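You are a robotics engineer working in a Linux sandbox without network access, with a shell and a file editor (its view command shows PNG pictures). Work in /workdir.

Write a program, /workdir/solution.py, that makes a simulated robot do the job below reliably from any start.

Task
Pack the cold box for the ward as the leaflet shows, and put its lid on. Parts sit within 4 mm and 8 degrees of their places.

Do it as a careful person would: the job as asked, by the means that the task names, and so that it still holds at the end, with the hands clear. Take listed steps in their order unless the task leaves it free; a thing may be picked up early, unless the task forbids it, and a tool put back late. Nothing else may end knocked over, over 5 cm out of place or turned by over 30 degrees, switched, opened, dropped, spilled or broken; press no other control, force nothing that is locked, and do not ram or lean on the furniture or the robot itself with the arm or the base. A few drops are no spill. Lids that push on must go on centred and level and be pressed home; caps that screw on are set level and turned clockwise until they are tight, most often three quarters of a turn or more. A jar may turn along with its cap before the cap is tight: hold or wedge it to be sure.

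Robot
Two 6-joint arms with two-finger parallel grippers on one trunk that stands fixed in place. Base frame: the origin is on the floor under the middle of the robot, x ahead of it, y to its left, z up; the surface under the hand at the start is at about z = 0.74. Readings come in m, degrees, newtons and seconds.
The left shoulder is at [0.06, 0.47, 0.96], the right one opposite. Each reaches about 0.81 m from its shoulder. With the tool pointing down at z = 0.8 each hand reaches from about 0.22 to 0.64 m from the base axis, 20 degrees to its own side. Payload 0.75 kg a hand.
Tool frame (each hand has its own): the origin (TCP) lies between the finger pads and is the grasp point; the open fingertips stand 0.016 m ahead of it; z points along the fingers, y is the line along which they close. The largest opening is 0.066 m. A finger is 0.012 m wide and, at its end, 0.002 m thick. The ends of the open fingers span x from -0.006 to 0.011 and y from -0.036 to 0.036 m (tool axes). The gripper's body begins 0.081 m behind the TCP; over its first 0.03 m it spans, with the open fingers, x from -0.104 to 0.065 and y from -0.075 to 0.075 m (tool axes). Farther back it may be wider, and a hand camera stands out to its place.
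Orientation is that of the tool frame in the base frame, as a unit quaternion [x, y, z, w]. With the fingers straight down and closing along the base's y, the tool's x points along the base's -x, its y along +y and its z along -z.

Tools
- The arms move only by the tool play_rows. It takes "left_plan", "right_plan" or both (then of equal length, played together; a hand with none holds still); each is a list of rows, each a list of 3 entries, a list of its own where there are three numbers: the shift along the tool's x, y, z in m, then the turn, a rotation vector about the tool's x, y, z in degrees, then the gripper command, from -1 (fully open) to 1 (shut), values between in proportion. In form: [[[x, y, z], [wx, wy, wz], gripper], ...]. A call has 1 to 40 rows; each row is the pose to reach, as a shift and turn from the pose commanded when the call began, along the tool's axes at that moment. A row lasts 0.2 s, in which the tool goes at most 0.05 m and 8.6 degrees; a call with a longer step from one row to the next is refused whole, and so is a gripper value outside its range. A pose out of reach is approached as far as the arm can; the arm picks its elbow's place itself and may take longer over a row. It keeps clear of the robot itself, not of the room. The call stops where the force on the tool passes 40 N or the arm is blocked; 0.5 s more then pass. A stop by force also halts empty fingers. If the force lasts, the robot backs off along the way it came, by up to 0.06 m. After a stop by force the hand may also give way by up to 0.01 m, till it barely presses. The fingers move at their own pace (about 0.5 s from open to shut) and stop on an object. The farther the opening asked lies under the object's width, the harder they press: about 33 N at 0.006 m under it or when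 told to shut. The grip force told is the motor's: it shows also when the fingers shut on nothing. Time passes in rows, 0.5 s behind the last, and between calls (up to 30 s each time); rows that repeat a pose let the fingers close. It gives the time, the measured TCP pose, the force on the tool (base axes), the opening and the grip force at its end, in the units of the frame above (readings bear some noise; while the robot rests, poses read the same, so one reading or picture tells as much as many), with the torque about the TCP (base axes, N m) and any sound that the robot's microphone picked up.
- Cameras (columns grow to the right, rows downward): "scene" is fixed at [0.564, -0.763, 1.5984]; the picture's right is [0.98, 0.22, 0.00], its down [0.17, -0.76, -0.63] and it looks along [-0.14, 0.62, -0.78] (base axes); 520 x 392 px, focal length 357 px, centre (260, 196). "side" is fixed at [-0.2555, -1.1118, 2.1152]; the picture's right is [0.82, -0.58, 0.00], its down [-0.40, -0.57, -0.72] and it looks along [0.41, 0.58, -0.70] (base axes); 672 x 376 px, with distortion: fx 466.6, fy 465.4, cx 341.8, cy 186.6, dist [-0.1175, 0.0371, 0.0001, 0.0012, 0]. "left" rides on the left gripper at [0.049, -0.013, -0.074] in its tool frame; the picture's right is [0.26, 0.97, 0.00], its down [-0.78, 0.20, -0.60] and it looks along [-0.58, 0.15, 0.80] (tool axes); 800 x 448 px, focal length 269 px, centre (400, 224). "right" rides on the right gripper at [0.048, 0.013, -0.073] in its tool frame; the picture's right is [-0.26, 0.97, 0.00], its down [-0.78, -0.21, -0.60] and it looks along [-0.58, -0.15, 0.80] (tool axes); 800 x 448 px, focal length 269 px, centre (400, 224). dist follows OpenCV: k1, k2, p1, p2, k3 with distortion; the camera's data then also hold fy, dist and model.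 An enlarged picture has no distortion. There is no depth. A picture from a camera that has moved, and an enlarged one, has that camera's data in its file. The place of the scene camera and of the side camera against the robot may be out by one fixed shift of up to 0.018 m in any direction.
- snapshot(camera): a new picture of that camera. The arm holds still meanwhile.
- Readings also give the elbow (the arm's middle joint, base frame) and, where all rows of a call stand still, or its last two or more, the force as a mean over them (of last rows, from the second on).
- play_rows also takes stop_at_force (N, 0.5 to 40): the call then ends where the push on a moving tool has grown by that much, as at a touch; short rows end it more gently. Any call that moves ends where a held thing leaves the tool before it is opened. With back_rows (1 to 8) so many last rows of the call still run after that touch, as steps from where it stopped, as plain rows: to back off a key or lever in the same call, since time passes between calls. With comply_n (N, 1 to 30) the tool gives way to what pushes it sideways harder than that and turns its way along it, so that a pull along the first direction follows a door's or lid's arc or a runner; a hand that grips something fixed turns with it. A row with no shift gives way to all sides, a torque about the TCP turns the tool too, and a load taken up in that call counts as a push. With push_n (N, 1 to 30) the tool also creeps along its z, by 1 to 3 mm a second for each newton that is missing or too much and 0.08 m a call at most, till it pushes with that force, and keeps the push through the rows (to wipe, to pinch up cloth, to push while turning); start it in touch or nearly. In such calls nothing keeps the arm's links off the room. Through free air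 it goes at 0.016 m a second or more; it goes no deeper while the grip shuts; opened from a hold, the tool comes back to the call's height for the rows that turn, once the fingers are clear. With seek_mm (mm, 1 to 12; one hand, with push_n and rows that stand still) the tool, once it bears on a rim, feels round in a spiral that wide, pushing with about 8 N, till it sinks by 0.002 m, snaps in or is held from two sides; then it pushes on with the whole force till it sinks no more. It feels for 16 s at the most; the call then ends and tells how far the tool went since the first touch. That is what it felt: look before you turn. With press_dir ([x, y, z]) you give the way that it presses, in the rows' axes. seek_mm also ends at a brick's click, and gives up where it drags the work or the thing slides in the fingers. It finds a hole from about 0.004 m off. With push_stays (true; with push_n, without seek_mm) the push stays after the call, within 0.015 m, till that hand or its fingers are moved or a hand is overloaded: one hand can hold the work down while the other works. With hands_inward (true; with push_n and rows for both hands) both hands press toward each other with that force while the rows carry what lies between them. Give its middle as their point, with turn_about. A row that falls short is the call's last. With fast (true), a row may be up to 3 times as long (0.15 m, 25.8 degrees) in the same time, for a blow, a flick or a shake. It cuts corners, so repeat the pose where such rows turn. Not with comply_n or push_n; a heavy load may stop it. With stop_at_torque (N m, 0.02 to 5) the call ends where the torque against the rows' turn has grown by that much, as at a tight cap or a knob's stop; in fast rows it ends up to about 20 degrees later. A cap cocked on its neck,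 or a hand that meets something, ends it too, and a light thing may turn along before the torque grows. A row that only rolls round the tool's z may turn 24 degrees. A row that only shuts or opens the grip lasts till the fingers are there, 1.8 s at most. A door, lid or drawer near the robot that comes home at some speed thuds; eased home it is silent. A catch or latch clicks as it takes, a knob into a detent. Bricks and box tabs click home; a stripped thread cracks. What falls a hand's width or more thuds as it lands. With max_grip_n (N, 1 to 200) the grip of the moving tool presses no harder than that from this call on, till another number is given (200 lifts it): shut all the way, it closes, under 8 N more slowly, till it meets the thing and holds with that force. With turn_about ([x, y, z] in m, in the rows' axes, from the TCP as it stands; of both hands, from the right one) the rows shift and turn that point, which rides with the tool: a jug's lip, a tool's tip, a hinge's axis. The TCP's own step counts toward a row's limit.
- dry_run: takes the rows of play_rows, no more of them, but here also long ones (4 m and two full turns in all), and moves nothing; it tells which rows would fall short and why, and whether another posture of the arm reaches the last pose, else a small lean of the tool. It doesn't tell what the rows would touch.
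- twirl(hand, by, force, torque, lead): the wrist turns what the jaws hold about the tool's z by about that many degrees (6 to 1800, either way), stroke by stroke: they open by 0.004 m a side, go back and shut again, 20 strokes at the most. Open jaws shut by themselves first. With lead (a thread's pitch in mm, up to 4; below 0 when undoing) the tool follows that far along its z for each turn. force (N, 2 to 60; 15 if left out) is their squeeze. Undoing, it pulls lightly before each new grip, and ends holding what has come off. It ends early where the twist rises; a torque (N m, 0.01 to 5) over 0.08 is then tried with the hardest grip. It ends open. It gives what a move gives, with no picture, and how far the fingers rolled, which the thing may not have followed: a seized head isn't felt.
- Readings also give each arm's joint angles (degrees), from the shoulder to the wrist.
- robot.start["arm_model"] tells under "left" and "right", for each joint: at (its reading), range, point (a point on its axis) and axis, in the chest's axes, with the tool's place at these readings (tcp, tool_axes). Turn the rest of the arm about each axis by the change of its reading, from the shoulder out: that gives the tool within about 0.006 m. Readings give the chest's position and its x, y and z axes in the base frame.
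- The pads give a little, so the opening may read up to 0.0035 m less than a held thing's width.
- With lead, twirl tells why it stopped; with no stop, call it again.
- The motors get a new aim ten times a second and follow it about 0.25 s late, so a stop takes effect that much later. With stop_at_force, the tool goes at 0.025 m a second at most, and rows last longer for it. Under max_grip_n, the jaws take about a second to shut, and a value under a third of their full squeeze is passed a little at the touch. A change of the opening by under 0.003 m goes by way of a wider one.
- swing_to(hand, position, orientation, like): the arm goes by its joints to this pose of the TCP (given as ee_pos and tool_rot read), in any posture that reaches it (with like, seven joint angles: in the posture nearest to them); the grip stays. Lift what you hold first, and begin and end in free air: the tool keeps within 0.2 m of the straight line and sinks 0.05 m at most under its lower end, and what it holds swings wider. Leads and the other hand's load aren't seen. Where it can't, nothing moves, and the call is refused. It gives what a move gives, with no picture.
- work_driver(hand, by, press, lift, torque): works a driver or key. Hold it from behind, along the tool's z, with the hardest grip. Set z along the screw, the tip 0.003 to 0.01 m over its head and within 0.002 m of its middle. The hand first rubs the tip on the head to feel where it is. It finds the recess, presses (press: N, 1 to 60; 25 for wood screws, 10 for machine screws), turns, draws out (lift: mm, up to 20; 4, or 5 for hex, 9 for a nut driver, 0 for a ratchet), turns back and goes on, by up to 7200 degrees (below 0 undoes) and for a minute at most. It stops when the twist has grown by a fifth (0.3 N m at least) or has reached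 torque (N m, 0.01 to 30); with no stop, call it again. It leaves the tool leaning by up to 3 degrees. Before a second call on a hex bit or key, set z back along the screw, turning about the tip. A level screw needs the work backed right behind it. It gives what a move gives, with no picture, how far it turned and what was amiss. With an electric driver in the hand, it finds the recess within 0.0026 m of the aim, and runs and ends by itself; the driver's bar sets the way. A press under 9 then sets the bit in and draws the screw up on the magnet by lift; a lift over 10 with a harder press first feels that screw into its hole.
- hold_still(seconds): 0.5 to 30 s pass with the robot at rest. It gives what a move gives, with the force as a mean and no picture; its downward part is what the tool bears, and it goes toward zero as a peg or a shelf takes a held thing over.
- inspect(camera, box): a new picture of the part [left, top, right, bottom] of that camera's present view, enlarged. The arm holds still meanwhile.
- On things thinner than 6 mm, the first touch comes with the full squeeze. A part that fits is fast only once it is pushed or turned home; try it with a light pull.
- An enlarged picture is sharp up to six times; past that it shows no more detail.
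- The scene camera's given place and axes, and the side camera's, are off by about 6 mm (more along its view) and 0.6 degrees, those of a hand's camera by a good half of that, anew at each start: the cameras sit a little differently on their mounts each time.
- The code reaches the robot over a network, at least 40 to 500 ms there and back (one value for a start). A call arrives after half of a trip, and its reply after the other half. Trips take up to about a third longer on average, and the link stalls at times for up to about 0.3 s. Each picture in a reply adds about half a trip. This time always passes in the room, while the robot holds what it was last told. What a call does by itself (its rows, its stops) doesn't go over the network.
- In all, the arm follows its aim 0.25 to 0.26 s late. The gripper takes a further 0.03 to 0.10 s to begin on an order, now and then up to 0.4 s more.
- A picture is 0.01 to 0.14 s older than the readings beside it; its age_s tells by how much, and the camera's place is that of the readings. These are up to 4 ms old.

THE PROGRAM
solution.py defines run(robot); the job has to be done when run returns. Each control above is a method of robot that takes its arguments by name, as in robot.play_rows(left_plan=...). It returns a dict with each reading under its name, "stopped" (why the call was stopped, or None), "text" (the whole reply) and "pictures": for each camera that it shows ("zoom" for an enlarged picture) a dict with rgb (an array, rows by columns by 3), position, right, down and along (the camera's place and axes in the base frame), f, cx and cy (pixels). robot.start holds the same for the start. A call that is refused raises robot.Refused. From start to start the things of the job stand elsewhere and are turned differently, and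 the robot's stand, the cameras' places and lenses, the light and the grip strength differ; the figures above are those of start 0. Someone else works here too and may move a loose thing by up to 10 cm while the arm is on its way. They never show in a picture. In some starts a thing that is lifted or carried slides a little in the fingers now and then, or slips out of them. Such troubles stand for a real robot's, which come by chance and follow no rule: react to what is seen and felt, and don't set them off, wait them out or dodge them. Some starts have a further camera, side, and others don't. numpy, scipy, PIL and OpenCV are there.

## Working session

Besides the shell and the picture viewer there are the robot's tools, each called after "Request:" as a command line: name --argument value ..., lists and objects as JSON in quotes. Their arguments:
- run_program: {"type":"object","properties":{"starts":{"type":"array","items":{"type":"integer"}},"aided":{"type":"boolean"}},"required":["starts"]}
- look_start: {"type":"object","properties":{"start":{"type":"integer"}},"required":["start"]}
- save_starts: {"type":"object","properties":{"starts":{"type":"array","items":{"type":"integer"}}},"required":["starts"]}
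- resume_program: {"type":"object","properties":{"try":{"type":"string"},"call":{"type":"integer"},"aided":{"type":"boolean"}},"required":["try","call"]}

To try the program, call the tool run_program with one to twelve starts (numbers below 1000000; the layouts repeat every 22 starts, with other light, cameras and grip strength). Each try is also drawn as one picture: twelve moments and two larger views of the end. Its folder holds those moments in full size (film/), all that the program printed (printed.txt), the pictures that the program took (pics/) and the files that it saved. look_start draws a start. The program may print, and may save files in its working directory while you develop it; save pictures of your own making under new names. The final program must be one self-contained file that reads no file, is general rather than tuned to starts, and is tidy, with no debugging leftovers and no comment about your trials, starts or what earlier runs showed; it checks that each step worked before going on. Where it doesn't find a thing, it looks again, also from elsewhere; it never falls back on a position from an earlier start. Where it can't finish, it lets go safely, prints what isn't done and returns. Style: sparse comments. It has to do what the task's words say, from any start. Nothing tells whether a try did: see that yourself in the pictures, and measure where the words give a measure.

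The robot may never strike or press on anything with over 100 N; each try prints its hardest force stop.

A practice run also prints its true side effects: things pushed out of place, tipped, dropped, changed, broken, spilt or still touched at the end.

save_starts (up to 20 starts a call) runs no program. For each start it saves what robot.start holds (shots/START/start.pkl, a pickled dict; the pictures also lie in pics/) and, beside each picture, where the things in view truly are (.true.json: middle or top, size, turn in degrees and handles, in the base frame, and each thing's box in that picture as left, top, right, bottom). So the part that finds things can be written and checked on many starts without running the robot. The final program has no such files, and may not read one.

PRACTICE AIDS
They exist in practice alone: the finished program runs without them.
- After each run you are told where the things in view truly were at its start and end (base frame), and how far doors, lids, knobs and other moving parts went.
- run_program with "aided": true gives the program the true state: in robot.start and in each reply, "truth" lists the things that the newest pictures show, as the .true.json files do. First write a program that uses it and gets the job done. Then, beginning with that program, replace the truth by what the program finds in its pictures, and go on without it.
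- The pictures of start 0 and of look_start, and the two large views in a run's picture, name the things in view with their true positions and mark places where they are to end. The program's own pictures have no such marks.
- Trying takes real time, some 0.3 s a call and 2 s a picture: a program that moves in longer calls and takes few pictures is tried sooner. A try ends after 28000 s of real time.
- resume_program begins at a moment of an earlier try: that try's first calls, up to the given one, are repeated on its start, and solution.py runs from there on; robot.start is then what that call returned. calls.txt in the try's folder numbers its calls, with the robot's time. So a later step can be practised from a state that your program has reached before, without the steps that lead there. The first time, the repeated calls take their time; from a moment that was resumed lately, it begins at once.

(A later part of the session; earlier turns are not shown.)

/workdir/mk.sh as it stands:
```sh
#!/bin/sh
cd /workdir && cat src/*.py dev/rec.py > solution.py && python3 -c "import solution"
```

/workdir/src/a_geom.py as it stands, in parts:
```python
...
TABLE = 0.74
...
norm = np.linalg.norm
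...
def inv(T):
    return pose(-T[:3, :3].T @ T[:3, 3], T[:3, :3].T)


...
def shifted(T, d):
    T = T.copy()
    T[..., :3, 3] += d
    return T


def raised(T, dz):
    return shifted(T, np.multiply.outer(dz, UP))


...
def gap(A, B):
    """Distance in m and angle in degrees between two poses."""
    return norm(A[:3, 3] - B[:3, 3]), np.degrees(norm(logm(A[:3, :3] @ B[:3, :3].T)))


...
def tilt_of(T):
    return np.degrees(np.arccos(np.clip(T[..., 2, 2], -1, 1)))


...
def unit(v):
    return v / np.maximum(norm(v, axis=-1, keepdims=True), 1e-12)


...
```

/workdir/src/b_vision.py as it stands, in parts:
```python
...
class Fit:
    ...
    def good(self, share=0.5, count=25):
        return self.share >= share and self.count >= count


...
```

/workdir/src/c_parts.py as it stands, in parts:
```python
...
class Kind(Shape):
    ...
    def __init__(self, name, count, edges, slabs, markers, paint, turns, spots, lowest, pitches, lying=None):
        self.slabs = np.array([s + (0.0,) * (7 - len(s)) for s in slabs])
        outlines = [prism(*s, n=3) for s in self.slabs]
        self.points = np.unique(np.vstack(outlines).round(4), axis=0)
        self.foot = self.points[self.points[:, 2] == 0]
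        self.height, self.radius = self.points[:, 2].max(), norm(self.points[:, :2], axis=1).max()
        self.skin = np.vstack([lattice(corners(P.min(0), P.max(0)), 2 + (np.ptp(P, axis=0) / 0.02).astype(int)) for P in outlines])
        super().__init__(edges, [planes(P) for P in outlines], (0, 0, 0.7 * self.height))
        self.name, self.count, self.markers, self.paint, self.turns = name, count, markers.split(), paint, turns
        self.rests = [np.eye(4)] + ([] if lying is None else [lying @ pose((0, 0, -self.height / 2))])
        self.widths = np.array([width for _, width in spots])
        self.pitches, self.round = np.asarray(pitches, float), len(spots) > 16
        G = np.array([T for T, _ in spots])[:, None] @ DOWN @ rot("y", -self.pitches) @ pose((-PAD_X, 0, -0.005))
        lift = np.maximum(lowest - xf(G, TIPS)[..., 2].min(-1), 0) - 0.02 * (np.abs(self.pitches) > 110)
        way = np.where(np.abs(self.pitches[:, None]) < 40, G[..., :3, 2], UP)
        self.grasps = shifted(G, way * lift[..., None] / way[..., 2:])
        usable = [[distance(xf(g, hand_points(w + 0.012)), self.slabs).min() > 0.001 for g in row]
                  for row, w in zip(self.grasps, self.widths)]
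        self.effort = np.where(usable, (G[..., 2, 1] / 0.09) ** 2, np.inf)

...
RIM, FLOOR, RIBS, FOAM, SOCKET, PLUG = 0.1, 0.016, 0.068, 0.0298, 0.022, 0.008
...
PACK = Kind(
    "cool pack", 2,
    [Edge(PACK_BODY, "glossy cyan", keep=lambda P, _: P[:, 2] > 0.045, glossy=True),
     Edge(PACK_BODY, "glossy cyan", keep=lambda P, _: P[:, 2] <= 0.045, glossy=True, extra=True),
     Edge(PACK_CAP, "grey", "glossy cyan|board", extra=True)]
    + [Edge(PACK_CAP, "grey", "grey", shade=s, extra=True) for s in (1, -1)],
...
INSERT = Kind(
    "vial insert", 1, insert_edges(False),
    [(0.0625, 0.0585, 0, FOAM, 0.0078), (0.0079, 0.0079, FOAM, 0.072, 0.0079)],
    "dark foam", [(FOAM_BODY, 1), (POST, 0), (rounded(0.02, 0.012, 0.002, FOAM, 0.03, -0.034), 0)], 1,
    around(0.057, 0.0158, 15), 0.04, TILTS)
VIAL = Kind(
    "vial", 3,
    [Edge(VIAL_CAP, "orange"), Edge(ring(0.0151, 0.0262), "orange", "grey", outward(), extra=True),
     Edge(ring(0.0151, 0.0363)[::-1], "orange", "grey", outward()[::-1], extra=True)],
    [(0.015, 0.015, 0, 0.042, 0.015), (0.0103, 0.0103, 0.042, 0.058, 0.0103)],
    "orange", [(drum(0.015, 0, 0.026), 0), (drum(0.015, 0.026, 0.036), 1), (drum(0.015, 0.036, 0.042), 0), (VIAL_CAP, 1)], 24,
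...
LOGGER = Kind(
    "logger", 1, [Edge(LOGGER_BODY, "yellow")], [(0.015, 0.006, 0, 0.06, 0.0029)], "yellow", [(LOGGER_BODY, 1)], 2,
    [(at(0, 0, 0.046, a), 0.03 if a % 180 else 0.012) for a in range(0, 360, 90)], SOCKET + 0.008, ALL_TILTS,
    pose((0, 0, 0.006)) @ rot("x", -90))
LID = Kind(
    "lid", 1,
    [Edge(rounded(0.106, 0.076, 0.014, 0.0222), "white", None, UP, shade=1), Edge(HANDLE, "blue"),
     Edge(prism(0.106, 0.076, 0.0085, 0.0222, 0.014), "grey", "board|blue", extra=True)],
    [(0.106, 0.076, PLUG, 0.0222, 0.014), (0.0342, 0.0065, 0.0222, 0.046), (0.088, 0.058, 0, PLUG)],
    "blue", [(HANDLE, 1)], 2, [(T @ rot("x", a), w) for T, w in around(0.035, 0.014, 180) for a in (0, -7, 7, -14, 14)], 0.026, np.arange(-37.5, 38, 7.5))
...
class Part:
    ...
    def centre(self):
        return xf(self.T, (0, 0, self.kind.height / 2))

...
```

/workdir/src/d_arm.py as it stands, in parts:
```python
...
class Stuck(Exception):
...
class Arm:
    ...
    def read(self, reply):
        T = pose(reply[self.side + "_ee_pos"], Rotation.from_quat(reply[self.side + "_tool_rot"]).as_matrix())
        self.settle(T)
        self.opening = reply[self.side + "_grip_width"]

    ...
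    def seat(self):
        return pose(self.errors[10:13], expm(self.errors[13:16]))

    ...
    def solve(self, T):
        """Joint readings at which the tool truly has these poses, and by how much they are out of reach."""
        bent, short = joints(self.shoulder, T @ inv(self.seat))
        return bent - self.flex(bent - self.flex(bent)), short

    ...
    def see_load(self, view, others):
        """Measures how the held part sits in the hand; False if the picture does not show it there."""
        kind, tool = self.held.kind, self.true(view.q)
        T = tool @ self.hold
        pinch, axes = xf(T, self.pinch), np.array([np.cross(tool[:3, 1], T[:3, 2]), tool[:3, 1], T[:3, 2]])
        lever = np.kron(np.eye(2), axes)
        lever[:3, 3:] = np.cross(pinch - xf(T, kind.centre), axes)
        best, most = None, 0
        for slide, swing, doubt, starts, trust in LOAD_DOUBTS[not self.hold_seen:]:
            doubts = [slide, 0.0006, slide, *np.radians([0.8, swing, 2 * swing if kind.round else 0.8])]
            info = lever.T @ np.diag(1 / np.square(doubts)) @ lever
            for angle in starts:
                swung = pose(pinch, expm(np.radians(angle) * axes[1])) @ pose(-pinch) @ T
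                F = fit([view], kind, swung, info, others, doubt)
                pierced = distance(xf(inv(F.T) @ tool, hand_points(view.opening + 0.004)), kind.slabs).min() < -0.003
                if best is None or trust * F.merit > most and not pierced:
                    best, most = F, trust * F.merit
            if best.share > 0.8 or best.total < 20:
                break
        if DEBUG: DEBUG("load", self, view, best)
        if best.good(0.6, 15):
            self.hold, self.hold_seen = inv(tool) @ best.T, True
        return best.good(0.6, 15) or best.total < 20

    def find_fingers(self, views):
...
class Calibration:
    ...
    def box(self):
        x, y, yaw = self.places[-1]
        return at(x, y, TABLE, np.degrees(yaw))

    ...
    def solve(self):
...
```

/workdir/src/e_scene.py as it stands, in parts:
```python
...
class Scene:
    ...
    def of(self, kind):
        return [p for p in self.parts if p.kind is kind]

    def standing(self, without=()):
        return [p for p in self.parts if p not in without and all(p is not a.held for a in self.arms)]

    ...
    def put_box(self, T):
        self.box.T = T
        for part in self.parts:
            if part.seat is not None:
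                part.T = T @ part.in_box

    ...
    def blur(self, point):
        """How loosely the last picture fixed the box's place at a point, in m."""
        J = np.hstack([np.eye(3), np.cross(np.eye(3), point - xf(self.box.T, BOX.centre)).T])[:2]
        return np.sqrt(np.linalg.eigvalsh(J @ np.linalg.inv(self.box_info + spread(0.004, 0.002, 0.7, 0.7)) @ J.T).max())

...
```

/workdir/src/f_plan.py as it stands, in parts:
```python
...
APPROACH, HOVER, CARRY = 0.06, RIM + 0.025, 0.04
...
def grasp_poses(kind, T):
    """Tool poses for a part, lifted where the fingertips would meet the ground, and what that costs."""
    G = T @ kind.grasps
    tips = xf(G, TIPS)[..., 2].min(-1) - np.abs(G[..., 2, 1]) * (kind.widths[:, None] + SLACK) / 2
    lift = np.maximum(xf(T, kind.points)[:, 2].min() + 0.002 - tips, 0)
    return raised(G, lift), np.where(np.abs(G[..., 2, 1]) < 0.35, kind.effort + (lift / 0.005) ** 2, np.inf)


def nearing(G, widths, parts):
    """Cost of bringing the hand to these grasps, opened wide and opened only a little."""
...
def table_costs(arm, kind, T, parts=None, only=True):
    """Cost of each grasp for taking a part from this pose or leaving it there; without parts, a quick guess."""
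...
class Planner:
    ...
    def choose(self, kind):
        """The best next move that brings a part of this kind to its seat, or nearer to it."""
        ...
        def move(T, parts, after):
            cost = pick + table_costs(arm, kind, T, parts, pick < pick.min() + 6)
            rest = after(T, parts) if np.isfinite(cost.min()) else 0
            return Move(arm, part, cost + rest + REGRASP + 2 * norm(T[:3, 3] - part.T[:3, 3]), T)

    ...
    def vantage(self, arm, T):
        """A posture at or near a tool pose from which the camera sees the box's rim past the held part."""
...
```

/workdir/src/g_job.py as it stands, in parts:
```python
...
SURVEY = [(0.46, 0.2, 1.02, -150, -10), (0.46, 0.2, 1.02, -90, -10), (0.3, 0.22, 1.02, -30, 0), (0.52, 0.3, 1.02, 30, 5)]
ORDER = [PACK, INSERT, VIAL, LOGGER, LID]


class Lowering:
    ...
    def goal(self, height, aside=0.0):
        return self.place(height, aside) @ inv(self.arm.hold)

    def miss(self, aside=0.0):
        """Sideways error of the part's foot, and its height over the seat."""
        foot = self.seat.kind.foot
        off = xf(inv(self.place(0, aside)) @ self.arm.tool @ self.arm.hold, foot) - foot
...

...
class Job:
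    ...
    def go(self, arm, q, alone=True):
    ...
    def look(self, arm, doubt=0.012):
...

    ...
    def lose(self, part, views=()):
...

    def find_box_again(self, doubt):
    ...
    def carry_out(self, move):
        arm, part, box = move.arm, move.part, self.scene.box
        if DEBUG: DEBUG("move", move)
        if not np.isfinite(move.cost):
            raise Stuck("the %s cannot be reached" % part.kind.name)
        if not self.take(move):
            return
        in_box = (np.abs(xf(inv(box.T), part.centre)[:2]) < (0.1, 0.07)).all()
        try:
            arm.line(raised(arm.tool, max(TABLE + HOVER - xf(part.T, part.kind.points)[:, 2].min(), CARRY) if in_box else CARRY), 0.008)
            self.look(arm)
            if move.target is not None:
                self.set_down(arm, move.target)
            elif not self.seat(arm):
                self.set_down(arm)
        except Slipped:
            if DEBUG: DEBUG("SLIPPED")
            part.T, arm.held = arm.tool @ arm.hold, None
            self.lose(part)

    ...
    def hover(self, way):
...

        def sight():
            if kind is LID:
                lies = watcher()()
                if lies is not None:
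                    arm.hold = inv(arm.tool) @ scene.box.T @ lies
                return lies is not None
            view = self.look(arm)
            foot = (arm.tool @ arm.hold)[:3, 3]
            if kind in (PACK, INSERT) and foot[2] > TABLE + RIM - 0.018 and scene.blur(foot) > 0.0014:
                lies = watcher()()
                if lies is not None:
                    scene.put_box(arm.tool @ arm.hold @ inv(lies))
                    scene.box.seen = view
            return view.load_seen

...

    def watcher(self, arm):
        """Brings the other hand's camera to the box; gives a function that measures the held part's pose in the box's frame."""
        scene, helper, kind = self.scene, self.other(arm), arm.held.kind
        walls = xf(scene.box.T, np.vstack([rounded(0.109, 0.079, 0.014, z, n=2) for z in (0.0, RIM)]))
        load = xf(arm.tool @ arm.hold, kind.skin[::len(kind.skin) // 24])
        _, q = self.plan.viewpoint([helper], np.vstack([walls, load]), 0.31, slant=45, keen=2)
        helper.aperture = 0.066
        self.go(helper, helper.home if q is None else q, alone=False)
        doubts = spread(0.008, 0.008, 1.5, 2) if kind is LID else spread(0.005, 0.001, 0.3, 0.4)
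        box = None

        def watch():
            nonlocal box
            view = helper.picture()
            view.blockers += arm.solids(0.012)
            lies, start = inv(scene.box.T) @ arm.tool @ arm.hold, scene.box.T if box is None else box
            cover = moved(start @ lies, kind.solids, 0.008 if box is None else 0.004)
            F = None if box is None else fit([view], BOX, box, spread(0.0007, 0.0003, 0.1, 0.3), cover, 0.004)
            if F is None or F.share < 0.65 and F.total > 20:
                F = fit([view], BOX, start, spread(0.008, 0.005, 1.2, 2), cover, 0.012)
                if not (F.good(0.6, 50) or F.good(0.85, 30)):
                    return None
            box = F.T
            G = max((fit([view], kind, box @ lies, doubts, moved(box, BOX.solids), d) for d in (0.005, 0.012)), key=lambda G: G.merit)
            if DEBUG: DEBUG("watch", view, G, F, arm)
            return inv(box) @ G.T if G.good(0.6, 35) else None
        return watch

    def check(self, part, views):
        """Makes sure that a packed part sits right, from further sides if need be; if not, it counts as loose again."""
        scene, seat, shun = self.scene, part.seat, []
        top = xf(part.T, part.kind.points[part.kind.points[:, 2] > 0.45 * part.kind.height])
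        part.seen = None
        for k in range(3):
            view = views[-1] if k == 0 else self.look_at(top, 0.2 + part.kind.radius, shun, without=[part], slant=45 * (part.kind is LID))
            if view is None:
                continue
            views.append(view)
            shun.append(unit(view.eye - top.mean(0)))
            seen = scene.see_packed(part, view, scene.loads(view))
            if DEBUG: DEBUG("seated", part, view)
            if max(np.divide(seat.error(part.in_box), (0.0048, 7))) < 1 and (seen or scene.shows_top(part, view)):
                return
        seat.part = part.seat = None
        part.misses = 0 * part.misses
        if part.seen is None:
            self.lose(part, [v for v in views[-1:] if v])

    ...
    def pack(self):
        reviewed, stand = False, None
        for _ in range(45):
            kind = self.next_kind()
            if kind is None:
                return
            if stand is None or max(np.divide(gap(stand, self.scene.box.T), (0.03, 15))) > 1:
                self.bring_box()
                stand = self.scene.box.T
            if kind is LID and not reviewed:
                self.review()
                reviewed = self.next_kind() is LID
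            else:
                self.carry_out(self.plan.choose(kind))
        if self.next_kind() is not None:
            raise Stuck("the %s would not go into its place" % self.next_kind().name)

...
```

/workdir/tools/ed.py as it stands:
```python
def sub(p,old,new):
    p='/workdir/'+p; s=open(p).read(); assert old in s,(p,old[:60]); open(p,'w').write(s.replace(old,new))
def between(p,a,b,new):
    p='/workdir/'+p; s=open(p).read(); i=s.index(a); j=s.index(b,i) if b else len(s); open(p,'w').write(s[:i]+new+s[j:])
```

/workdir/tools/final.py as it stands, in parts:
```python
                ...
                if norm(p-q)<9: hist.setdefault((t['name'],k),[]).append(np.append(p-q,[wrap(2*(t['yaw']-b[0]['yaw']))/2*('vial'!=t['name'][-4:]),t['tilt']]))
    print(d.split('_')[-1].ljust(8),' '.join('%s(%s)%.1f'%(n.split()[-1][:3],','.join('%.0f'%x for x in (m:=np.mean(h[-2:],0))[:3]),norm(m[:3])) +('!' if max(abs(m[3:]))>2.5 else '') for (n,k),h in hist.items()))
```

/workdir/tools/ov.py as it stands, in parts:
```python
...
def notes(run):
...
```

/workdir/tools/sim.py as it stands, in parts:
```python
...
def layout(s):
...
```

```bash
cd /workdir && python3 - <<'E'
s=open('tools/final.py').read().split("    print(d.split")[0]
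s+='''    M={k:np.mean(h[-2:],0) for k,h in hist.items()}
    print(d.split('_')[-1].ljust(8),' '.join('%s(%.0f,%.0f,%.0f)%.1f'%(n.split()[-1][:3],*m[:3],norm(m[:3]))+('!' if max(abs(m[3:]))>2.5 else '') for (n,k),m in M.items()).replace('-0','0'))
'''
open('tools/final.py','w').write(s)
E
python3 tools/final.py 018; python3 tools/final.py 016; sed -n '/^11[0-9]\|^1[2-6][0-9]/p' runs/018_start15/debug.txt | grep -v "load\|part" | cut -c1-170
```

```text
start0   pac(-1,0,0)1.1 pac(-2,-2,0)2.6 ins(0,-2,0)1.6 via(0,-1,0)0.8 via(0,-2,0)1.8 via(1,-2,0)2.1 log(0,-2,0)1.8 lid(0,0,0)0.5
start5   pac(-1,0,0)1.0 pac(-1,2,0)2.0 ins(-1,-2,0)2.1 via(-1,-1,0)1.8 via(-1,-1,0)0.8 via(-2,-2,0)3.1 log(-1,-2,0)2.2 lid(-1,0,0)0.7
start7   pac(-1,-2,0)2.1 pac(-2,-1,0)1.8 ins(0,-1,0)1.5 via(-1,-1,0)1.4 via(0,-2,0)2.0 via(0,-1,0)1.5 log(1,-3,0)2.7 lid(-1,0,0)1.2
start13  pac(1,0,0)0.5 pac(-2,0,0)2.0 ins(1,0,0)1.0 via(2,0,0)2.5 via(3,0,0)2.6 via(3,-1,0)2.6 log(0,-1,0)0.7 lid(0,0,0)0.5
start14  pac(0,-1,0)1.0 pac(-2,-3,0)3.6 ins(0,1,0)1.0 via(0,1,0)1.0 via(0,1,0)1.0 via(-1,1,0)1.4 log(1,1,0)1.4 lid(0,-1,0)0.5
start15  pac(0,1,0)0.9 pac(2,2,0)2.9 ins(0,1,0)1.0 via(0,2,0)2.2 via(2,1,0)2.0 via(0,0,0)0.4 log(0,1,0)1.4 lid(1,0,0)0.7
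start17  pac(-1,-2,0)2.0 pac(-1,1,0)1.6 ins(-2,1,0)2.2 via(-2,0,0)2.2 via(-1,2,0)2.5 via(-3,1,0)2.6 log(-2,2,0)2.7 lid(0,0,0)0.5
start18  pac(-1,3,0)2.8 pac(0,-3,0)2.6 ins(-1,-1,0)1.4 via(0,0,0)0.7 via(-1,0,0)1.6 via(0,0,0)0.7 log(-2,0,0)1.5 lid(0,1,0)0.7
start19  pac(0,2,0)1.8 pac(-2,1,0)2.0 ins(0,1,0)1.0 via(0,2,0)2.0 via(1,1,0)1.3 via(0,2,0)2.1 log(1,1,0)1.2 lid(0,-1,0)0.7
start20  pac(-2,4,0)4.3 pac(2,0,0)1.8 ins(-1,-1,0)1.5 via(0,0,0)0.5 via(0,0,0)0.3 via(0,-1,0)1.3 log(0,-1,0)1.0 lid(0,0,0)0.5
start21  pac(0,-3,0)2.8 pac(-2,-2,0)2.9 ins(0,1,0)1.0 via(1,2,0)2.1 via(1,2,0)2.0 via(0,1,0)0.9 log(-1,1,0)1.2 lid(0,-1,0)1.0
start38  pac(-2,1,0)2.4 pac(2,-1,0)2.5 ins(-1,-2,0)2.1 via(0,-2,0)2.0 via(-3,-2,0)3.3
start1   pac(-1,-2,0)2.5 pac(0,0,0)0.4 ins(1,1,0)1.0 via(1,2,0)1.9 via(1,2,0)2.5 via(0,2,0)1.7 log(1,2,0)2.6 lid(0,0,0)0.5
start2   pac(0,-1,0)0.8 pac(-1,3,0)2.9 ins(-1,1,0)1.1 via(-1,1,0)1.4 via(0,2,0)2.1 via(0,2,0)1.5 log(0,1,0)0.7 lid(0,-1,0)0.7
start3   pac(0,-3,0)2.9 pac(1,3,0)2.9 ins(-1,1,0)1.4 via(-2,2,0)3.2 via(-1,1,0)1.5 via(0,1,0)1.0 log(-2,0,0)2.0 lid(0,0,0)0.0
start4   pac(1,0,0)1.1 pac(-2,1,0)2.2 ins(-2,2,0)2.2 via(-2,2,0)2.3 via(-2,2,0)2.2 via(-3,2,0)3.2 log(-2,2,0)2.6 lid(1,0,0)0.7
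start6   pac(-1,-2,0)2.1 pac(-1,3,0)2.9 ins(2,1,0)2.1 via(2,2,0)3.0 via(1,0,0)1.3 via(1,3,0)2.7 log(1,2,0)2.4 lid(0,0,0)0.5
start7   pac(-1,-3,0)3.1 pac(0,3,0)2.6 ins(1,-2,0)2.0 via(2,-1,0)2.5 via(1,0,0)1.3
start8   pac(0,-4,0)3.6 pac(1,-2,0)1.9 ins(-1,-2,0)2.2 via(-3,-2,0)3.2 via(-2,-2,0)2.5 via(-2,-2,0)2.6 log(-2,-2,0)3.2 lid(1,1,0)1.1
start9   pac(0,-3,0)2.9 pac(-1,-1,0)0.8 ins(-1,1,0)2.1 via(-2,2,0)2.8 via(-1,2,0)2.0 via(0,2,0)1.8 log(-2,2,0)3.3 lid(0,0,0)0.7
start10  pac(0,3,0)2.9 pac(2,2,0)2.5 ins(2,0,0)2.0 via(2,0,0)2.5 via(3,-1,0)2.9 via(2,-1,0)2.2 log(1,-2,0)2.0 lid(1,-1,0)1.1
start11  pac(0,2,0)2.3 pac(1,3,0)2.9 ins(1,1,0)1.4 via(1,0,0)0.6 via(2,0,0)2.1 via(1,0,0)1.0 log(1,1,0)1.2 lid(0,0,0)0.0
start12  pac(1,3,0)3.1 pac(0,0,0)0.4 ins(2,1,0)2.2 via(1,2,0)2.1 via(2,3,0)3.5 via(1,1,0)1.9 log(2,2,0)3.3 lid(0,-1,0)0.7
start16  pac(0,4,0)3.8 pac(0,-3,0)3.3 ins(1,-1,0)2.1 via(2,-2,0)2.7 via(1,-1,0)1.0 via(2,-3,0)3.4 log(1,-2,0)2.5 lid(1,0,0)0.7
110    box 202 1.00 [1.2 1.0 0.2 mm 0.4 0.2 -0.3 deg]
110  SEATED cool pack True [79.4  2.6 53.8] err 3.2 mm 1.1 deg TRUE centre in box [80.  2. 53.] yaw 0 tilt 0
110 MOVE vial insert left at [0.595 0.398 0.78 ] a1 p0 c0.6  t=199
116   grasp err [-1.0 -0.9 0.7 mm -0.2 0.3 -0.1 deg]
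121    box 189 0.98 [0.3 2.2 -0.2 mm -0.3 0.5 -0.2 deg]
124    box 56 1.00 [0.2 -0.2 -0.6 mm 0.7 -0.0 0.2 deg]
124    align [2.0 5.3 86.2 mm 1.0 -2.4 3.2 deg] 10.0 TRUE centre in box [  1.   4. 137.] yaw 3 tilt 3
126    box 25 1.00 [-0.2 -0.0 0.4 mm 0.2 0.1 -0.0 deg]
128    watch 118 0.69 150 0.89 [2.5 -1.1 109.3 mm -0.3 -0.3 -0.1 deg] corr [ 1.1 -0.8 -0.2]
128    align [2.5 -1.1 93.3 mm -0.3 -0.3 -0.1 deg] 2.9 TRUE centre in box [  3.  -2. 145.] yaw 0 tilt 0
130    box 52 1.00 [0.9 -0.0 -0.8 mm 0.1 0.1 -0.1 deg]
130    align [-0.2 1.2 89.4 mm -0.0 -0.2 -0.0 deg] 1.3 TRUE centre in box [  0.  -0. 140.] yaw 0 tilt 1
132    box 58 1.00 [0.2 0.3 -0.1 mm 0.3 -0.0 -0.1 deg]
132    enter [-0.7 0.1 72.4 mm -0.0 0.1 0.1 deg] 0.9 TRUE centre in box [ -0.  -1. 123.] yaw 0 tilt 1
134    box 85 1.00 [-0.0 0.3 -0.0 mm 0.1 -0.0 0.1 deg]
134    align [-0.7 -0.2 60.7 mm -0.1 0.1 0.1 deg] 0.9 TRUE centre in box [ -0.  -1. 112.] yaw 0 tilt 1
136    box 103 0.84 [-0.1 -0.4 0.1 mm -0.1 -0.1 0.0 deg]
136    enter [-0.1 -0.3 40.1 mm -0.1 0.3 -0.1 deg] 0.4 TRUE centre in box [ 1. -1. 91.] yaw 0 tilt 1
140    box 84 1.00 [-0.2 0.1 0.5 mm 0.2 -0.0 -0.0 deg]
140    align [0.5 -1.2 60.3 mm -0.7 0.3 -0.3 deg] 1.7 TRUE centre in box [  1.  -2. 111.] yaw 0 tilt 1
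142    box 104 0.84 [0.0 0.1 -0.4 mm -0.1 0.0 -0.0 deg]
142    enter [1.2 -0.1 40.7 mm -0.3 0.0 -0.1 deg] 1.4 TRUE centre in box [ 2. -0. 91.] yaw 0 tilt 1
146    box 84 1.00 [-0.1 -0.2 0.1 mm 0.1 0.0 0.0 deg]
146    align [0.7 0.5 60.6 mm -0.4 0.1 -0.1 deg] 1.0 TRUE centre in box [  1.  -0. 111.] yaw 0 tilt 1
148    box 105 0.85 [0.3 0.3 -0.1 mm -0.1 -0.1 -0.0 deg]
148    enter [0.9 0.3 40.2 mm -0.0 0.2 0.3 deg] 1.4 TRUE centre in box [ 1. -0. 91.] yaw 0 tilt 2
154    box 154 0.95 [-0.1 -0.5 0.5 mm -1.2 0.1 -0.1 deg]
157    box 24 1.00 [0.3 -1.8 1.7 mm 0.5 0.1 0.1 deg]
159    watch 108 0.68 192 0.91 [2.1 0.8 108.9 mm -0.4 0.1 -0.5 deg] corr [-0.   1.9 -1.6]
159    align [2.1 0.8 92.9 mm -0.4 0.1 -0.5 deg] 3.0 TRUE centre in box [  2.   1. 144.] yaw 0 tilt 0
161    box 54 1.00 [-0.1 0.9 -1.5 mm 0.1 0.1 -0.0 deg]
161    align [-1.1 0.7 91.5 mm 0.1 -0.0 -0.0 deg] 1.3 TRUE centre in box [  0.  -0. 143.] yaw 0 tilt 0
163    box 61 1.00 [0.1 0.7 -0.3 mm 0.4 0.1 0.0 deg]
163    enter [-0.8 -0.8 71.7 mm -0.3 -0.1 -0.1 deg] 1.2 TRUE centre in box [ -0.  -1. 123.] yaw 0 tilt 0
165    box 83 0.99 [-0.1 0.4 -0.1 mm 0.3 0.0 0.1 deg]
165    align [0.7 0.2 60.0 mm -0.5 0.1 0.2 deg] 1.0 TRUE centre in box [  1.  -0. 111.] yaw 0 tilt 0
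167    box 105 0.84 [0.1 -0.1 -0.2 mm 0.1 -0.0 -0.0 deg]
167    enter [0.2 1.3 41.6 mm 0.2 0.1 0.1 deg] 1.4 TRUE centre in box [ 1. -0. 92.] yaw 0 tilt 1
168    home [0.2 -0.7 27.6 mm 0.3 0.1 0.1 deg] 0.8 
169    home [0.2 -0.2 13.3 mm 0.3 -0.0 0.2 deg] 0.5 
```

```bash
cd /workdir && grep -E "^1(2[4-9]|[3-6][0-9]) +load" runs/018_start15/debug.txt | cut -c1-120; grep -E "^1(0[0-9]|[1-4][0-9]) +(load|align|enter)" runs/018_start21/debug.txt | cut -c1-150; python3 tools/ov.py 018_start15 134,136 "vial insert"; cp view/a.png view/b.png; python3 tools/ov.py 018_start21 118,124 "vial insert"; python3 -c "
import cv2,numpy as np
cv2.imwrite('view/a.png',np.vstack([cv2.imread('view/b.png'),cv2.imread('view/a.png')]))"
```

```text
124    load 233 0.93 [2.5 0.9 -4.3 mm 0.8 -2.6 3.6 deg] open 14.4
126    load 245 0.98 [0.0 0.0 0.0 mm 0.0 -0.1 0.0 deg] open 14.4
130    load 242 0.96 [0.0 0.0 -0.0 mm 0.0 -0.0 0.0 deg] open 14.4
132    load 237 0.94 [0.0 0.0 0.0 mm 0.1 -0.0 -0.0 deg] open 14.4
134    load 233 0.92 [-0.0 0.0 -0.0 mm 0.1 0.0 0.0 deg] open 14.4
136    load 147 0.59 [0.0 -0.1 0.0 mm -0.1 0.0 -0.0 deg] open 14.4
140    load 224 0.90 [-0.0 -0.5 0.5 mm -0.7 -0.0 -0.2 deg] open 14.4
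142    load 149 0.59 [0.1 0.4 -0.3 mm 0.4 -0.0 0.1 deg] open 14.4
146    load 221 0.88 [0.0 -0.2 0.4 mm -0.1 -0.1 -0.1 deg] open 14.4
148    load 148 0.59 [0.1 0.5 -0.7 mm 0.5 -0.0 0.2 deg] open 14.4
154    load 189 0.75 [0.1 0.6 -0.8 mm 0.6 0.0 0.3 deg] open 14.4
157    load 245 0.98 [-0.0 0.0 -0.0 mm 0.1 0.0 -0.0 deg] open 14.4
161    load 244 0.97 [0.0 0.0 -0.0 mm 0.0 -0.0 -0.0 deg] open 14.4
163    load 241 0.96 [0.0 0.0 0.0 mm 0.0 -0.0 -0.0 deg] open 14.4
165    load 240 0.95 [0.0 -0.1 0.2 mm -0.1 -0.1 -0.1 deg] open 14.4
167    load 159 0.63 [0.0 0.1 -0.1 mm 0.1 0.0 0.1 deg] open 14.4
109    load 248 0.99 [1.0 1.1 0.8 mm -0.1 -0.3 -0.1 deg] open 14.5
111    load 200 0.80 [0.0 0.0 0.2 mm 0.1 -0.1 -0.0 deg] open 14.5
114    load 219 0.88 [-0.1 0.1 -0.2 mm 0.0 0.1 0.0 deg] open 14.5
114    align [-1.2 4.3 94.1 mm 0.0 -0.1 0.1 deg] 4.5 TRUE centre in box [ -1.   5. 146.] yaw 0 tilt 0
116    load 212 0.85 [0.0 0.0 -0.0 mm 0.0 -0.0 -0.0 deg] open 14.5
116    align [-0.3 0.1 87.4 mm -0.1 -0.2 0.1 deg] 0.4 TRUE centre in box [ -1.   0. 139.] yaw 0 tilt 0
118    load 201 0.80 [-0.1 1.2 0.5 mm 1.1 0.3 -0.1 deg] open 15.0
118    enter [-1.6 1.3 80.4 mm 1.2 0.4 -0.1 deg] 2.2 TRUE centre in box [ -2.   1. 132.] yaw 0 tilt 2
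122    load 222 0.88 [0.2 0.7 -0.4 mm 0.9 -0.1 0.2 deg] open 15.0
122    align [-0.8 3.3 97.0 mm 1.5 -0.1 0.1 deg] 3.5 TRUE centre in box [ -1.   3. 149.] yaw 0 tilt 2
124    load 228 0.91 [0.1 0.1 0.1 mm 0.2 -0.3 -0.0 deg] open 15.0
124    align [-0.5 0.7 92.5 mm 0.2 -0.2 -0.0 deg] 0.8 TRUE centre in box [ -1.   0. 144.] yaw 0 tilt 0
126    load 194 0.76 [0.3 3.4 0.6 mm 4.0 -0.5 1.9 deg] open 15.2
126    enter [0.0 9.2 79.7 mm 5.1 -0.0 1.7 deg] 11.4 TRUE centre in box [ -1.   7. 131.] yaw 2 tilt 5
130    load 225 0.91 [1.0 -0.6 -0.3 mm -0.7 -1.1 0.4 deg] open 14.7
130    align [0.8 3.4 92.9 mm -0.2 -1.4 0.2 deg] 3.7 TRUE centre in box [ -0.   4. 145.] yaw 0 tilt 2
132    load 222 0.89 [0.1 -0.0 0.1 mm -0.0 -0.2 0.0 deg] open 14.7
132    align [-0.2 0.2 90.4 mm -0.3 0.0 0.0 deg] 0.3 TRUE centre in box [ -1.   1. 142.] yaw 0 tilt 0
134    load 218 0.89 [0.6 -0.4 0.4 mm -0.4 -0.7 0.2 deg] open 14.6
134    enter [0.8 1.1 73.9 mm -0.5 -0.6 0.0 deg] 1.4 TRUE centre in box [ -0.   2. 125.] yaw 0 tilt 1
136    load 187 0.76 [0.0 -0.3 -0.2 mm -0.3 -0.1 -0.3 deg] open 14.6
136    align [-0.5 1.3 61.4 mm -0.3 -0.2 -0.2 deg] 1.7 TRUE centre in box [ -1.   1. 113.] yaw 0 tilt 0
138    load 186 0.75 [0.0 -0.1 0.1 mm -0.1 -0.0 -0.0 deg] open 14.6
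138    enter [0.5 1.2 38.9 mm 0.1 -0.2 -0.2 deg] 1.6 TRUE centre in box [-0.  2. 91.] yaw 0 tilt 0
```

View /workdir/view/a.png

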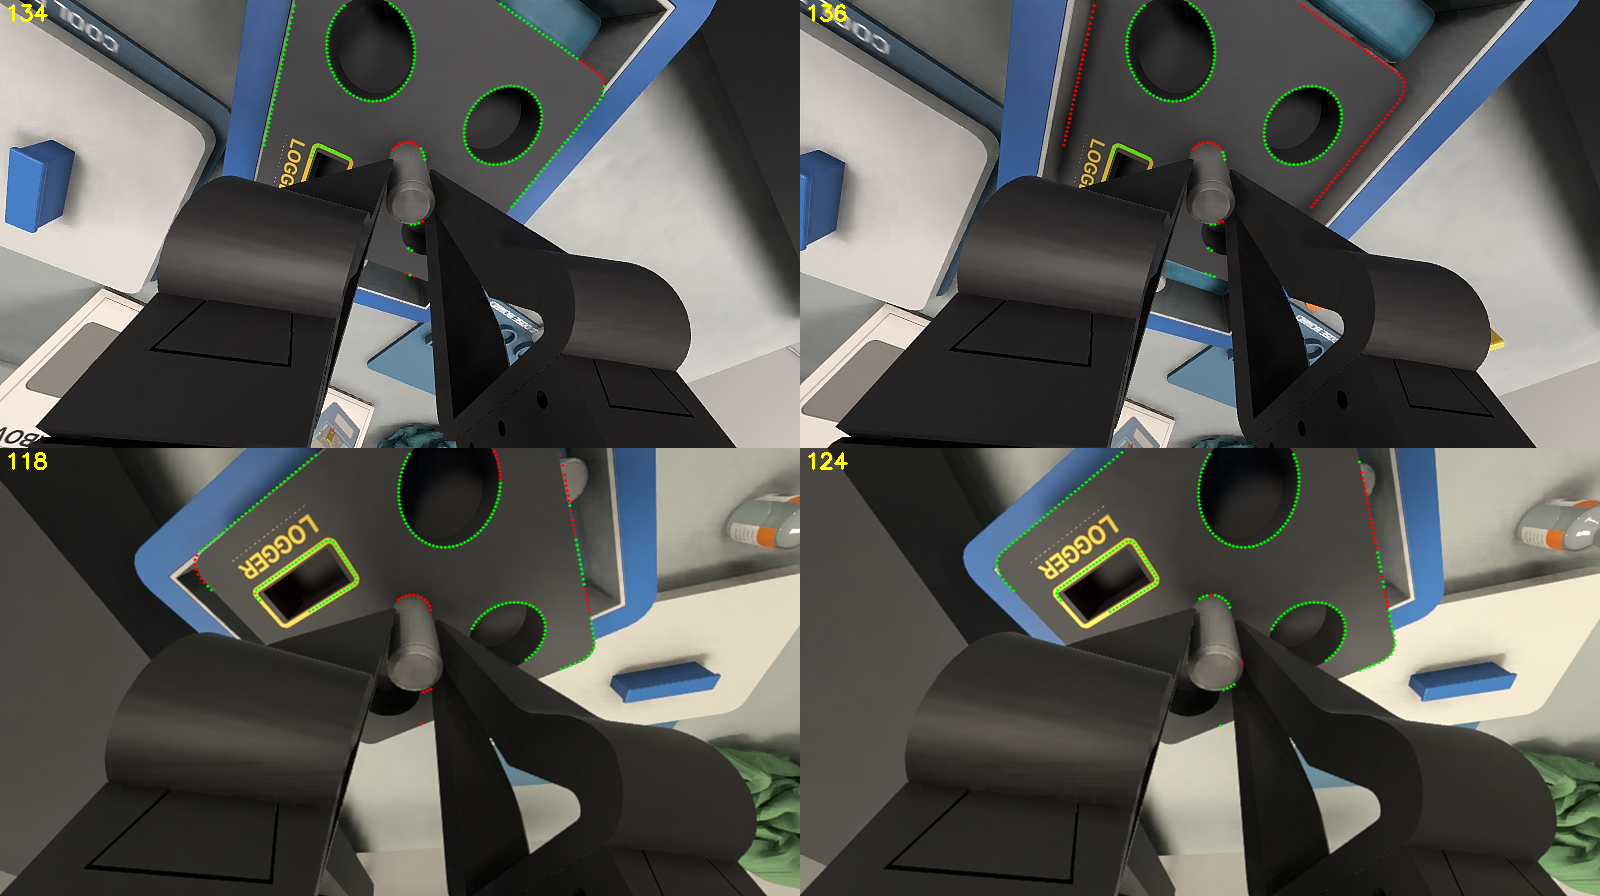

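```bash
cd /workdir && python3 - <<'E'
exec(open('tools/ed.py').read())
sub('src/d_arm.py','''        if best.good(0.6, 15):
            self.hold, self.hold_seen = inv(tool) @ best.T, True
        return best.good(0.6, 15) or best.total < 20
''','''        if best.good(0.6, 15) or best.good(0.45, 100):
            self.hold, self.hold_seen = inv(tool) @ best.T, True
            return True
        return best.total < 20
''')
between('src/g_job.py','''        def sight():
            if kind is LID:''','''    def watcher(self, arm):''','''        def watched(view=None):
            lies = watcher()()
            if lies is not None and kind is LID:
                arm.hold = inv(arm.tool) @ scene.box.T @ lies
            elif lies is not None:
                scene.put_box(arm.tool @ arm.hold @ inv(lies))
                scene.box.seen = view
            return lies is not None

        def sight():
            if kind is LID:
                return watched()
            view = self.look(arm)
            foot = (arm.tool @ arm.hold)[:3, 3]
            if kind in BULKY and foot[2] > TABLE + RIM - 0.018 and scene.blur(foot) > 0.0014:
                watched(view)
            return view.load_seen

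        self.go(arm, arm.solve(over)[0] if kind is LID else self.plan.vantage(arm, over))
        first = None if kind is LID else self.look(arm)
        if not (first is scene.box.seen or kind in BULKY and watched(first)):
            self.find_box_again(0.03)
        elif max(np.divide(gap(over, way.goal(way.seat.rise)), (0.02, 10))) < 1:
            if way.miss()[0] > 0.02:
                self.go(arm, arm.solve(way.goal(way.seat.rise))[0])
                watcher.cache_clear()
            return sight

''')
sub('src/g_job.py','''ORDER = [PACK, INSERT, VIAL, LOGGER, LID]
''','''ORDER = [PACK, INSERT, VIAL, LOGGER, LID]
BULKY = [PACK, INSERT, LID]
''')
sub('src/g_job.py','''        if not (first is scene.box.seen or''','''        if not (first is not None and first is scene.box.seen or''')
sub('src/c_parts.py','''- 0.02 * (np.abs(self.pitches) > 110)''','''- np.interp(np.abs(self.pitches), (105, 112, 127, 135), (0, 0.02, 0.023, 0.029))''')
sub('src/g_job.py','''        if not np.isfinite(move.cost):
            raise Stuck("the %s cannot be reached" % part.kind.name)
''','''        if not np.isfinite(move.cost):
            part.doubted += 1
            if part.doubted > 3:
                raise Stuck("the %s cannot be reached" % part.kind.name)
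            return self.lose(part)
''')
E
sed -n '/    def lose/,/    def find_box_again/p' src/g_job.py
```

```text
    def lose(self, part, views=()):
        self.scene.parts.remove(part)
        self.find(part.kind, part.centre, views)
        found = self.scene.parts[-1]
        if norm(found.centre - part.centre) < 0.01:
            found.misses = part.misses + 0.3

    def find_box_again(self, doubt):
```

```bash
cd /workdir && python3 - <<'E'
exec(open('tools/ed.py').read())
sub('src/g_job.py','''        if not np.isfinite(move.cost):
            part.doubted += 1
            if part.doubted > 3:
                raise Stuck("the %s cannot be reached" % part.kind.name)
            return self.lose(part)
''','')
sub('src/g_job.py','''            else:
                self.carry_out(self.plan.choose(kind))
''','''                continue
            move = self.plan.choose(kind)
            if np.isfinite(move.cost):
                self.carry_out(move)
            elif next(second_looks, None) is not None:
                self.lose(move.part)
            else:
                raise Stuck("the %s cannot be reached" % kind.name)
''')
sub('src/g_job.py','''        reviewed, stand = False, None
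''','''        reviewed, stand, second_looks = False, None, iter(range(4))
''')
E
./mk.sh; timeout 550 python3 tools/sim.py 16 3 5 6 7 17
```

```text
[('cool pack', 12, np.float64(0.47)), ('cool pack', 12, np.float64(0.47)), ('vial insert', 228, np.float64(0.0)), ('vial', 13, np.float64(0.73)), ('vial', 12, np.float64(0.73)), ('vial', 12, np.float64(0.73)), ('logger', 16, np.float64(0.0)), ('lid', 66, np.float64(0.0))] 1.694154977798462
16 n=9 11s boxL p7 c0.6>(0.33,0.00) yaw 1>16 | packR p-7 c1.5 | packR p-82 c17.8>(0.37,-0.36 lying) | packR p52 c11.1>(0.34,-0.24) | packR p15 c2.0 | insertL p7 c1.4 | vialL p0 c0.7 | vialR p0 c1.0 | vialL p135 c29.2>(0.49,0.43 lying) | vialL p52 c9.3>(0.49,0.44) | vialL p0 c0.7 | loggerL p7 c0.6 | lidR p7 c0.2
3 n=9 12s aside loggerL p-15 c4.9>(0.34,0.28) | boxL p7 c0.2>(0.33,0.08) yaw -90>-120 | packR p-7 c1.9 | packL p22 c2.7 | insertL p7 c0.6 | vialL p0 c0.8 | vialL p7 c1.6 | vialL p-97 c14.3>(0.36,0.33 lying) | vialL p-45 c10.2>(0.37,0.36) | vialL p7 c2.0 | loggerL p0 c0.1 | lidR p22 c1.0
5 n=9 25s aside vialL p0 c4.2>(0.40,0.28) | aside loggerL p7 c4.9>(0.34,0.28) | boxL p0 c0.4>(0.30,0.00) yaw -95>-95 | packR p15 c1.2 | packR p-7 c1.3 | insertL p7 c0.2 | vialL p0 c0.9 | vialL p0 c1.3 | vialL p-97 c13.8>(0.37,0.19 lying) | vialL p-45 c9.6>(0.37,0.20) | vialL p7 c1.7 | loggerL p0 c0.3 | lidR p22 c1.1
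6 n=9 7s boxL p0 c0.1>(0.33,0.04) yaw -178>-133 | packR p-7 c1.4 | packR p30 c2.8 | insertL p7 c1.0 | vialL p0 c0.8 | vialL p-30 c11.1 | vialL p60 c14.8>(0.34,0.24) | vialL p7 c1.8 | loggerL p7 c1.5 | lidR p22 c1.1
7 n=9 28s aside vialR p0 c4.2>(0.34,-0.20) | boxR p0 c0.2>(0.33,0.00) yaw 173>173 | packR p-7 c1.5 | packR p15 c1.9 | insertL p7 c0.5 | vialR p0 c0.8 | vialL p0 c0.8 | vialL p-97 c13.6>(0.45,0.33 lying) | vialL p-45 c9.8>(0.46,0.36) | vialL p7 c1.7 | loggerL p0 c0.4 | lidR p0 c0.2
17 n=9 5s boxL p7 c0.4>(0.33,0.00) yaw -168>-168 | packR p-7 c1.3 | packR p15 c1.8 | insertL p0 c0.0 | vialL p0 c0.8 | vialL p7 c1.4 | vialL p7 c1.9 | loggerL p-52 c12.0>(0.34,0.28) | loggerL p0 c0.1 | lidR p0 c0.1
```

```bash
cd /workdir && cat > tools/t53.py <<'E'
exec(open('/workdir/tools/sim.py').read().split("if __name__")[0])
S=layout(16); arm=S.arms[0]; v=max(S.of(VIAL),key=lambda p:p.centre[0]); print(v.T)
for d in (0,.005,.01,.015,.02):
    T=shifted(v.T,d*unit((v.centre-arm.shoulder)*[1,1,0])); c=table_costs(arm,VIAL,T,S.standing([v])); i=np.unravel_index(c.argmin(),c.shape)
    G=grasp_poses(VIAL,T)[0][i]; print(d,np.isfinite(c).sum(),c.min(),i,VIAL.pitches[i[1]],arm.solve(G),G[:3,3],arm.solve(raised(G,CARRY)))
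G,c=grasp_poses(VIAL,v.T)
for j in (-1,-2,0,1):
  for i in range(24):
    if np.isfinite(c[i,j]) and tilt_of(G[i,j])>110: print(i,VIAL.pitches[j],'%.1f'%c[i,j],'tilt %.0f'%tilt_of(G[i,j]),*arm.solve(G[i,j]),nearing(G[i,j][None],np.array([.03]),[]).ravel())
E
python3 tools/t53.py
```

```text
[[ 0.     -0.0523  0.9986  0.698 ]
 [ 0.      0.9986  0.0523  0.1505]
 [-1.      0.      0.      0.755 ]
 [ 0.      0.      0.      1.    ]]
0 0 inf (np.int64(0), np.int64(0)) -135.0 (array([ -33.2135,  107.5777,   24.3873,  155.2758,   92.787 , -153.9084]), np.float64(0.10549903156416995)) [0.7001 0.1506 0.7529] (array([ -33.2135,  103.0325,   24.3873,  155.2998,   88.6577, -152.0085]), np.float64(0.0794339400757671))
0.005 0 inf (np.int64(0), np.int64(0)) -135.0 (array([ -33.1494,  107.5777,   24.3873,  155.3166,   92.767 , -153.9517]), np.float64(0.11045396697001841)) [0.7046 0.1484 0.7529] (array([ -33.1494,  103.0325,   24.3873,  155.3398,   88.6364, -152.0547]), np.float64(0.08438887548161556))
0.01 0 inf (np.int64(0), np.int64(0)) -135.0 (array([ -33.0864,  107.5777,   24.3873,  155.3567,   92.7475, -153.9944]), np.float64(0.11540964224031214)) [0.7091 0.1463 0.7529] (array([ -33.0864,  103.0325,   24.3873,  155.3792,   88.6155, -152.1003]), np.float64(0.08934455075190928))
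0.015 0 inf (np.int64(0), np.int64(0)) -135.0 (array([ -33.0243,  107.5777,   24.3873,  155.3961,   92.7283, -154.0363]), np.float64(0.1203660393814261)) [0.7136 0.1441 0.7529] (array([ -33.0243,  103.0325,   24.3873,  155.418 ,   88.595 , -152.1451]), np.float64(0.09430094789302323))
0.02 0 inf (np.int64(0), np.int64(0)) -135.0 (array([ -32.9633,  107.5777,   24.3873,  155.435 ,   92.7094, -154.0776]), np.float64(0.12532314097602437)) [0.7181 0.142  0.7529] (array([ -32.9633,  103.0325,   24.3873,  155.4562,   88.5749, -152.1891]), np.float64(0.09925804948762151))
0 135.0 0.0 tilt 135 [-33.0535  77.5005  25.0367  36.3185  44.64   -54.8482] 0.0 [ 0. inf]
1 135.0 1.4 tilt 133 [-35.8744  77.7266  24.3873  45.4873  55.3006 -51.9075] 0.022532128959216635 [0.0022    inf]
23 135.0 1.4 tilt 133 [-30.0151  67.7997  44.8676  32.5392  25.5297 -63.5602] 0.0 [0.0022    inf]
0 127.5 0.0 tilt 142 [-31.6424  76.15    24.3873  26.6888  50.3961 -46.4986] 0.019299000246135622 [ 0. inf]
1 127.5 1.5 tilt 140 [-34.7407  76.1038  24.3873  37.839   60.705  -46.107 ] 0.044292631170552155 [ 0. inf]
23 127.5 1.5 tilt 140 [-28.2941  73.5303  29.6362  13.1302  38.2861 -43.8955] 0.0 [ 0. inf]
11 -135.0 1.1 tilt 133 [-30.2297  67.6424  45.9052  33.8291  24.9009 114.921 ] 0.0 [2.0633    inf]
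12 -135.0 0.0 tilt 135 [-33.2135  76.3782  27.8904  37.4872  43.3488 123.476 ] 0.0 [1.5063    inf]
13 -135.0 1.1 tilt 133 [-35.9859  78.0532  24.3873  45.6785  55.1498 127.7156] 0.020211168785253086 [2.0633    inf]
11 -127.5 1.2 tilt 140 [-28.5049  72.6325  32.0512  13.7974  36.8581 135.1988] 0.0 [ 0. inf]
12 -127.5 0.0 tilt 143 [-31.8098  76.3823  24.3873  26.8665  50.2628 133.1746] 0.01686324374842807 [ 0. inf]
13 -127.5 1.2 tilt 140 [-34.8695  76.3843  24.3873  37.9684  60.5614 133.5806] 0.041606045078244946 [ 0. inf]
```

```bash
cd /workdir && sed -i 's/S.standing(\[v\])/[]/' tools/t53.py && python3 tools/t53.py | head -9; python3 - <<'E'
exec(open('/workdir/tools/ov.py').read().split("if __name__")[0])
L,N=notes('018_start38')
print([ (n['n'],n['T'].round(3)) for n in N if n['kind']=='vial' and n['T'][0,3]>.68][-2:])
E
grep -E "MOVE vial|grasp" runs/016_start16/debug.txt | cut -c1-150
```

```text
[[ 0.     -0.0523  0.9986  0.698 ]
 [ 0.      0.9986  0.0523  0.1505]
 [-1.      0.      0.      0.755 ]
 [ 0.      0.      0.      1.    ]]
0 2 10.908651658379519 (np.int64(23), np.int64(36)) 135.0 (array([-30.0151,  67.7997,  44.8676,  32.5392,  25.5297, -63.5602]), np.float64(0.0)) [0.7028 0.152  0.7657] (array([-30.0151,  63.0212,  46.5391,  29.3824,  28.1951, -60.0227]), np.float64(0.0))
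0.005 2 12.97343703671601 (np.int64(23), np.int64(36)) 135.0 (array([-29.9762,  69.4426,  41.4483,  30.6073,  27.0245, -61.3898]), np.float64(0.0)) [0.7074 0.1499 0.7657] (array([-29.9762,  64.6188,  43.2788,  27.8936,  29.6369, -58.3077]), np.float64(0.0))
0.01 0 inf (np.int64(0), np.int64(0)) -135.0 (array([ -33.0864,  107.5777,   24.3873,  155.3567,   92.7475, -153.9944]), np.float64(0.11540964224031214)) [0.7091 0.1463 0.7529] (array([ -33.0864,  103.0325,   24.3873,  155.3792,   88.6155, -152.1003]), np.float64(0.08934455075190928))
0.015 0 inf (np.int64(0), np.int64(0)) -135.0 (array([ -33.0243,  107.5777,   24.3873,  155.3961,   92.7283, -154.0363]), np.float64(0.1203660393814261)) [0.7136 0.1441 0.7529] (array([ -33.0243,  103.0325,   24.3873,  155.418 ,   88.595 , -152.1451]), np.float64(0.09430094789302323))
0.02 0 inf (np.int64(0), np.int64(0)) -135.0 (array([ -32.9633,  107.5777,   24.3873,  155.435 ,   92.7094, -154.0776]), np.float64(0.12532314097602437)) [0.7181 0.142  0.7529] (array([ -32.9633,  103.0325,   24.3873,  155.4562,   88.5749, -152.1891]), np.float64(0.09925804948762151))
[]
 26   grasp err [-1.2 -1.1 0.1 mm 0.1 0.2 0.0 deg]
 39   grasp err [-1.2 0.9 0.1 mm -0.2 0.1 -0.0 deg]
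 76   grasp err [1.0 -0.1 -0.7 mm -0.0 0.2 0.3 deg]
 90   grasp err [0.3 0.4 -1.2 mm 0.4 -0.0 0.1 deg]
105   grasp err [-0.3 -1.2 0.7 mm -0.3 -0.1 -0.3 deg]
153 MOVE vial insert left at [0.639 0.34  0.781] a9 p7 c1.5  t=306
158   grasp err [0.0 1.1 2.2 mm -0.3 0.4 -0.1 deg]
184 MOVE vial left at [0.375 0.224 0.769] a21 p0 c0.5  t=366
186 MOVE vial left at [0.31  0.147 0.769] a20 p0 c0.5  t=373
190   grasp err [-0.7 0.6 0.0 mm 0.2 0.1 -0.3 deg]
206 MOVE vial right at [ 0.448 -0.104  0.77 ] a2 p0 c0.7  t=408
212   grasp err [0.4 2.1 -0.1 mm -0.1 0.2 -0.2 deg]
226 MOVE vial left at [0.723 0.144 0.757] a11 p-127 c23.0 > [0.49 0.47] tilt 90 yaw -90 t=448
232   grasp err [0.3 -0.5 -11.9 mm -0.3 0.1 -0.1 deg]
233 MOVE vial left at [0.727 0.144 0.756] a23 p135 c24.0 > [0.49 0.43] tilt 90 yaw -90 t=467
239   grasp err [-0.1 1.0 -4.5 mm 0.1 0.0 -0.3 deg]
249 MOVE vial left at [0.494 0.399 0.757] a0 p52 c9.2 > [0.49 0.44] tilt 0 yaw -120 t=503
253   grasp err [1.1 -0.9 0.3 mm -0.3 0.3 -0.3 deg]
263 MOVE vial left at [0.492 0.44  0.772] a8 p0 c0.5  t=535
267   grasp err [0.7 -0.3 0.2 mm -0.1 0.2 0.1 deg]
288   grasp err [-1.8 0.4 -0.5 mm -0.1 -0.2 -0.1 deg]
317   grasp err [-0.5 0.7 0.6 mm -0.1 -0.1 -0.2 deg]
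```

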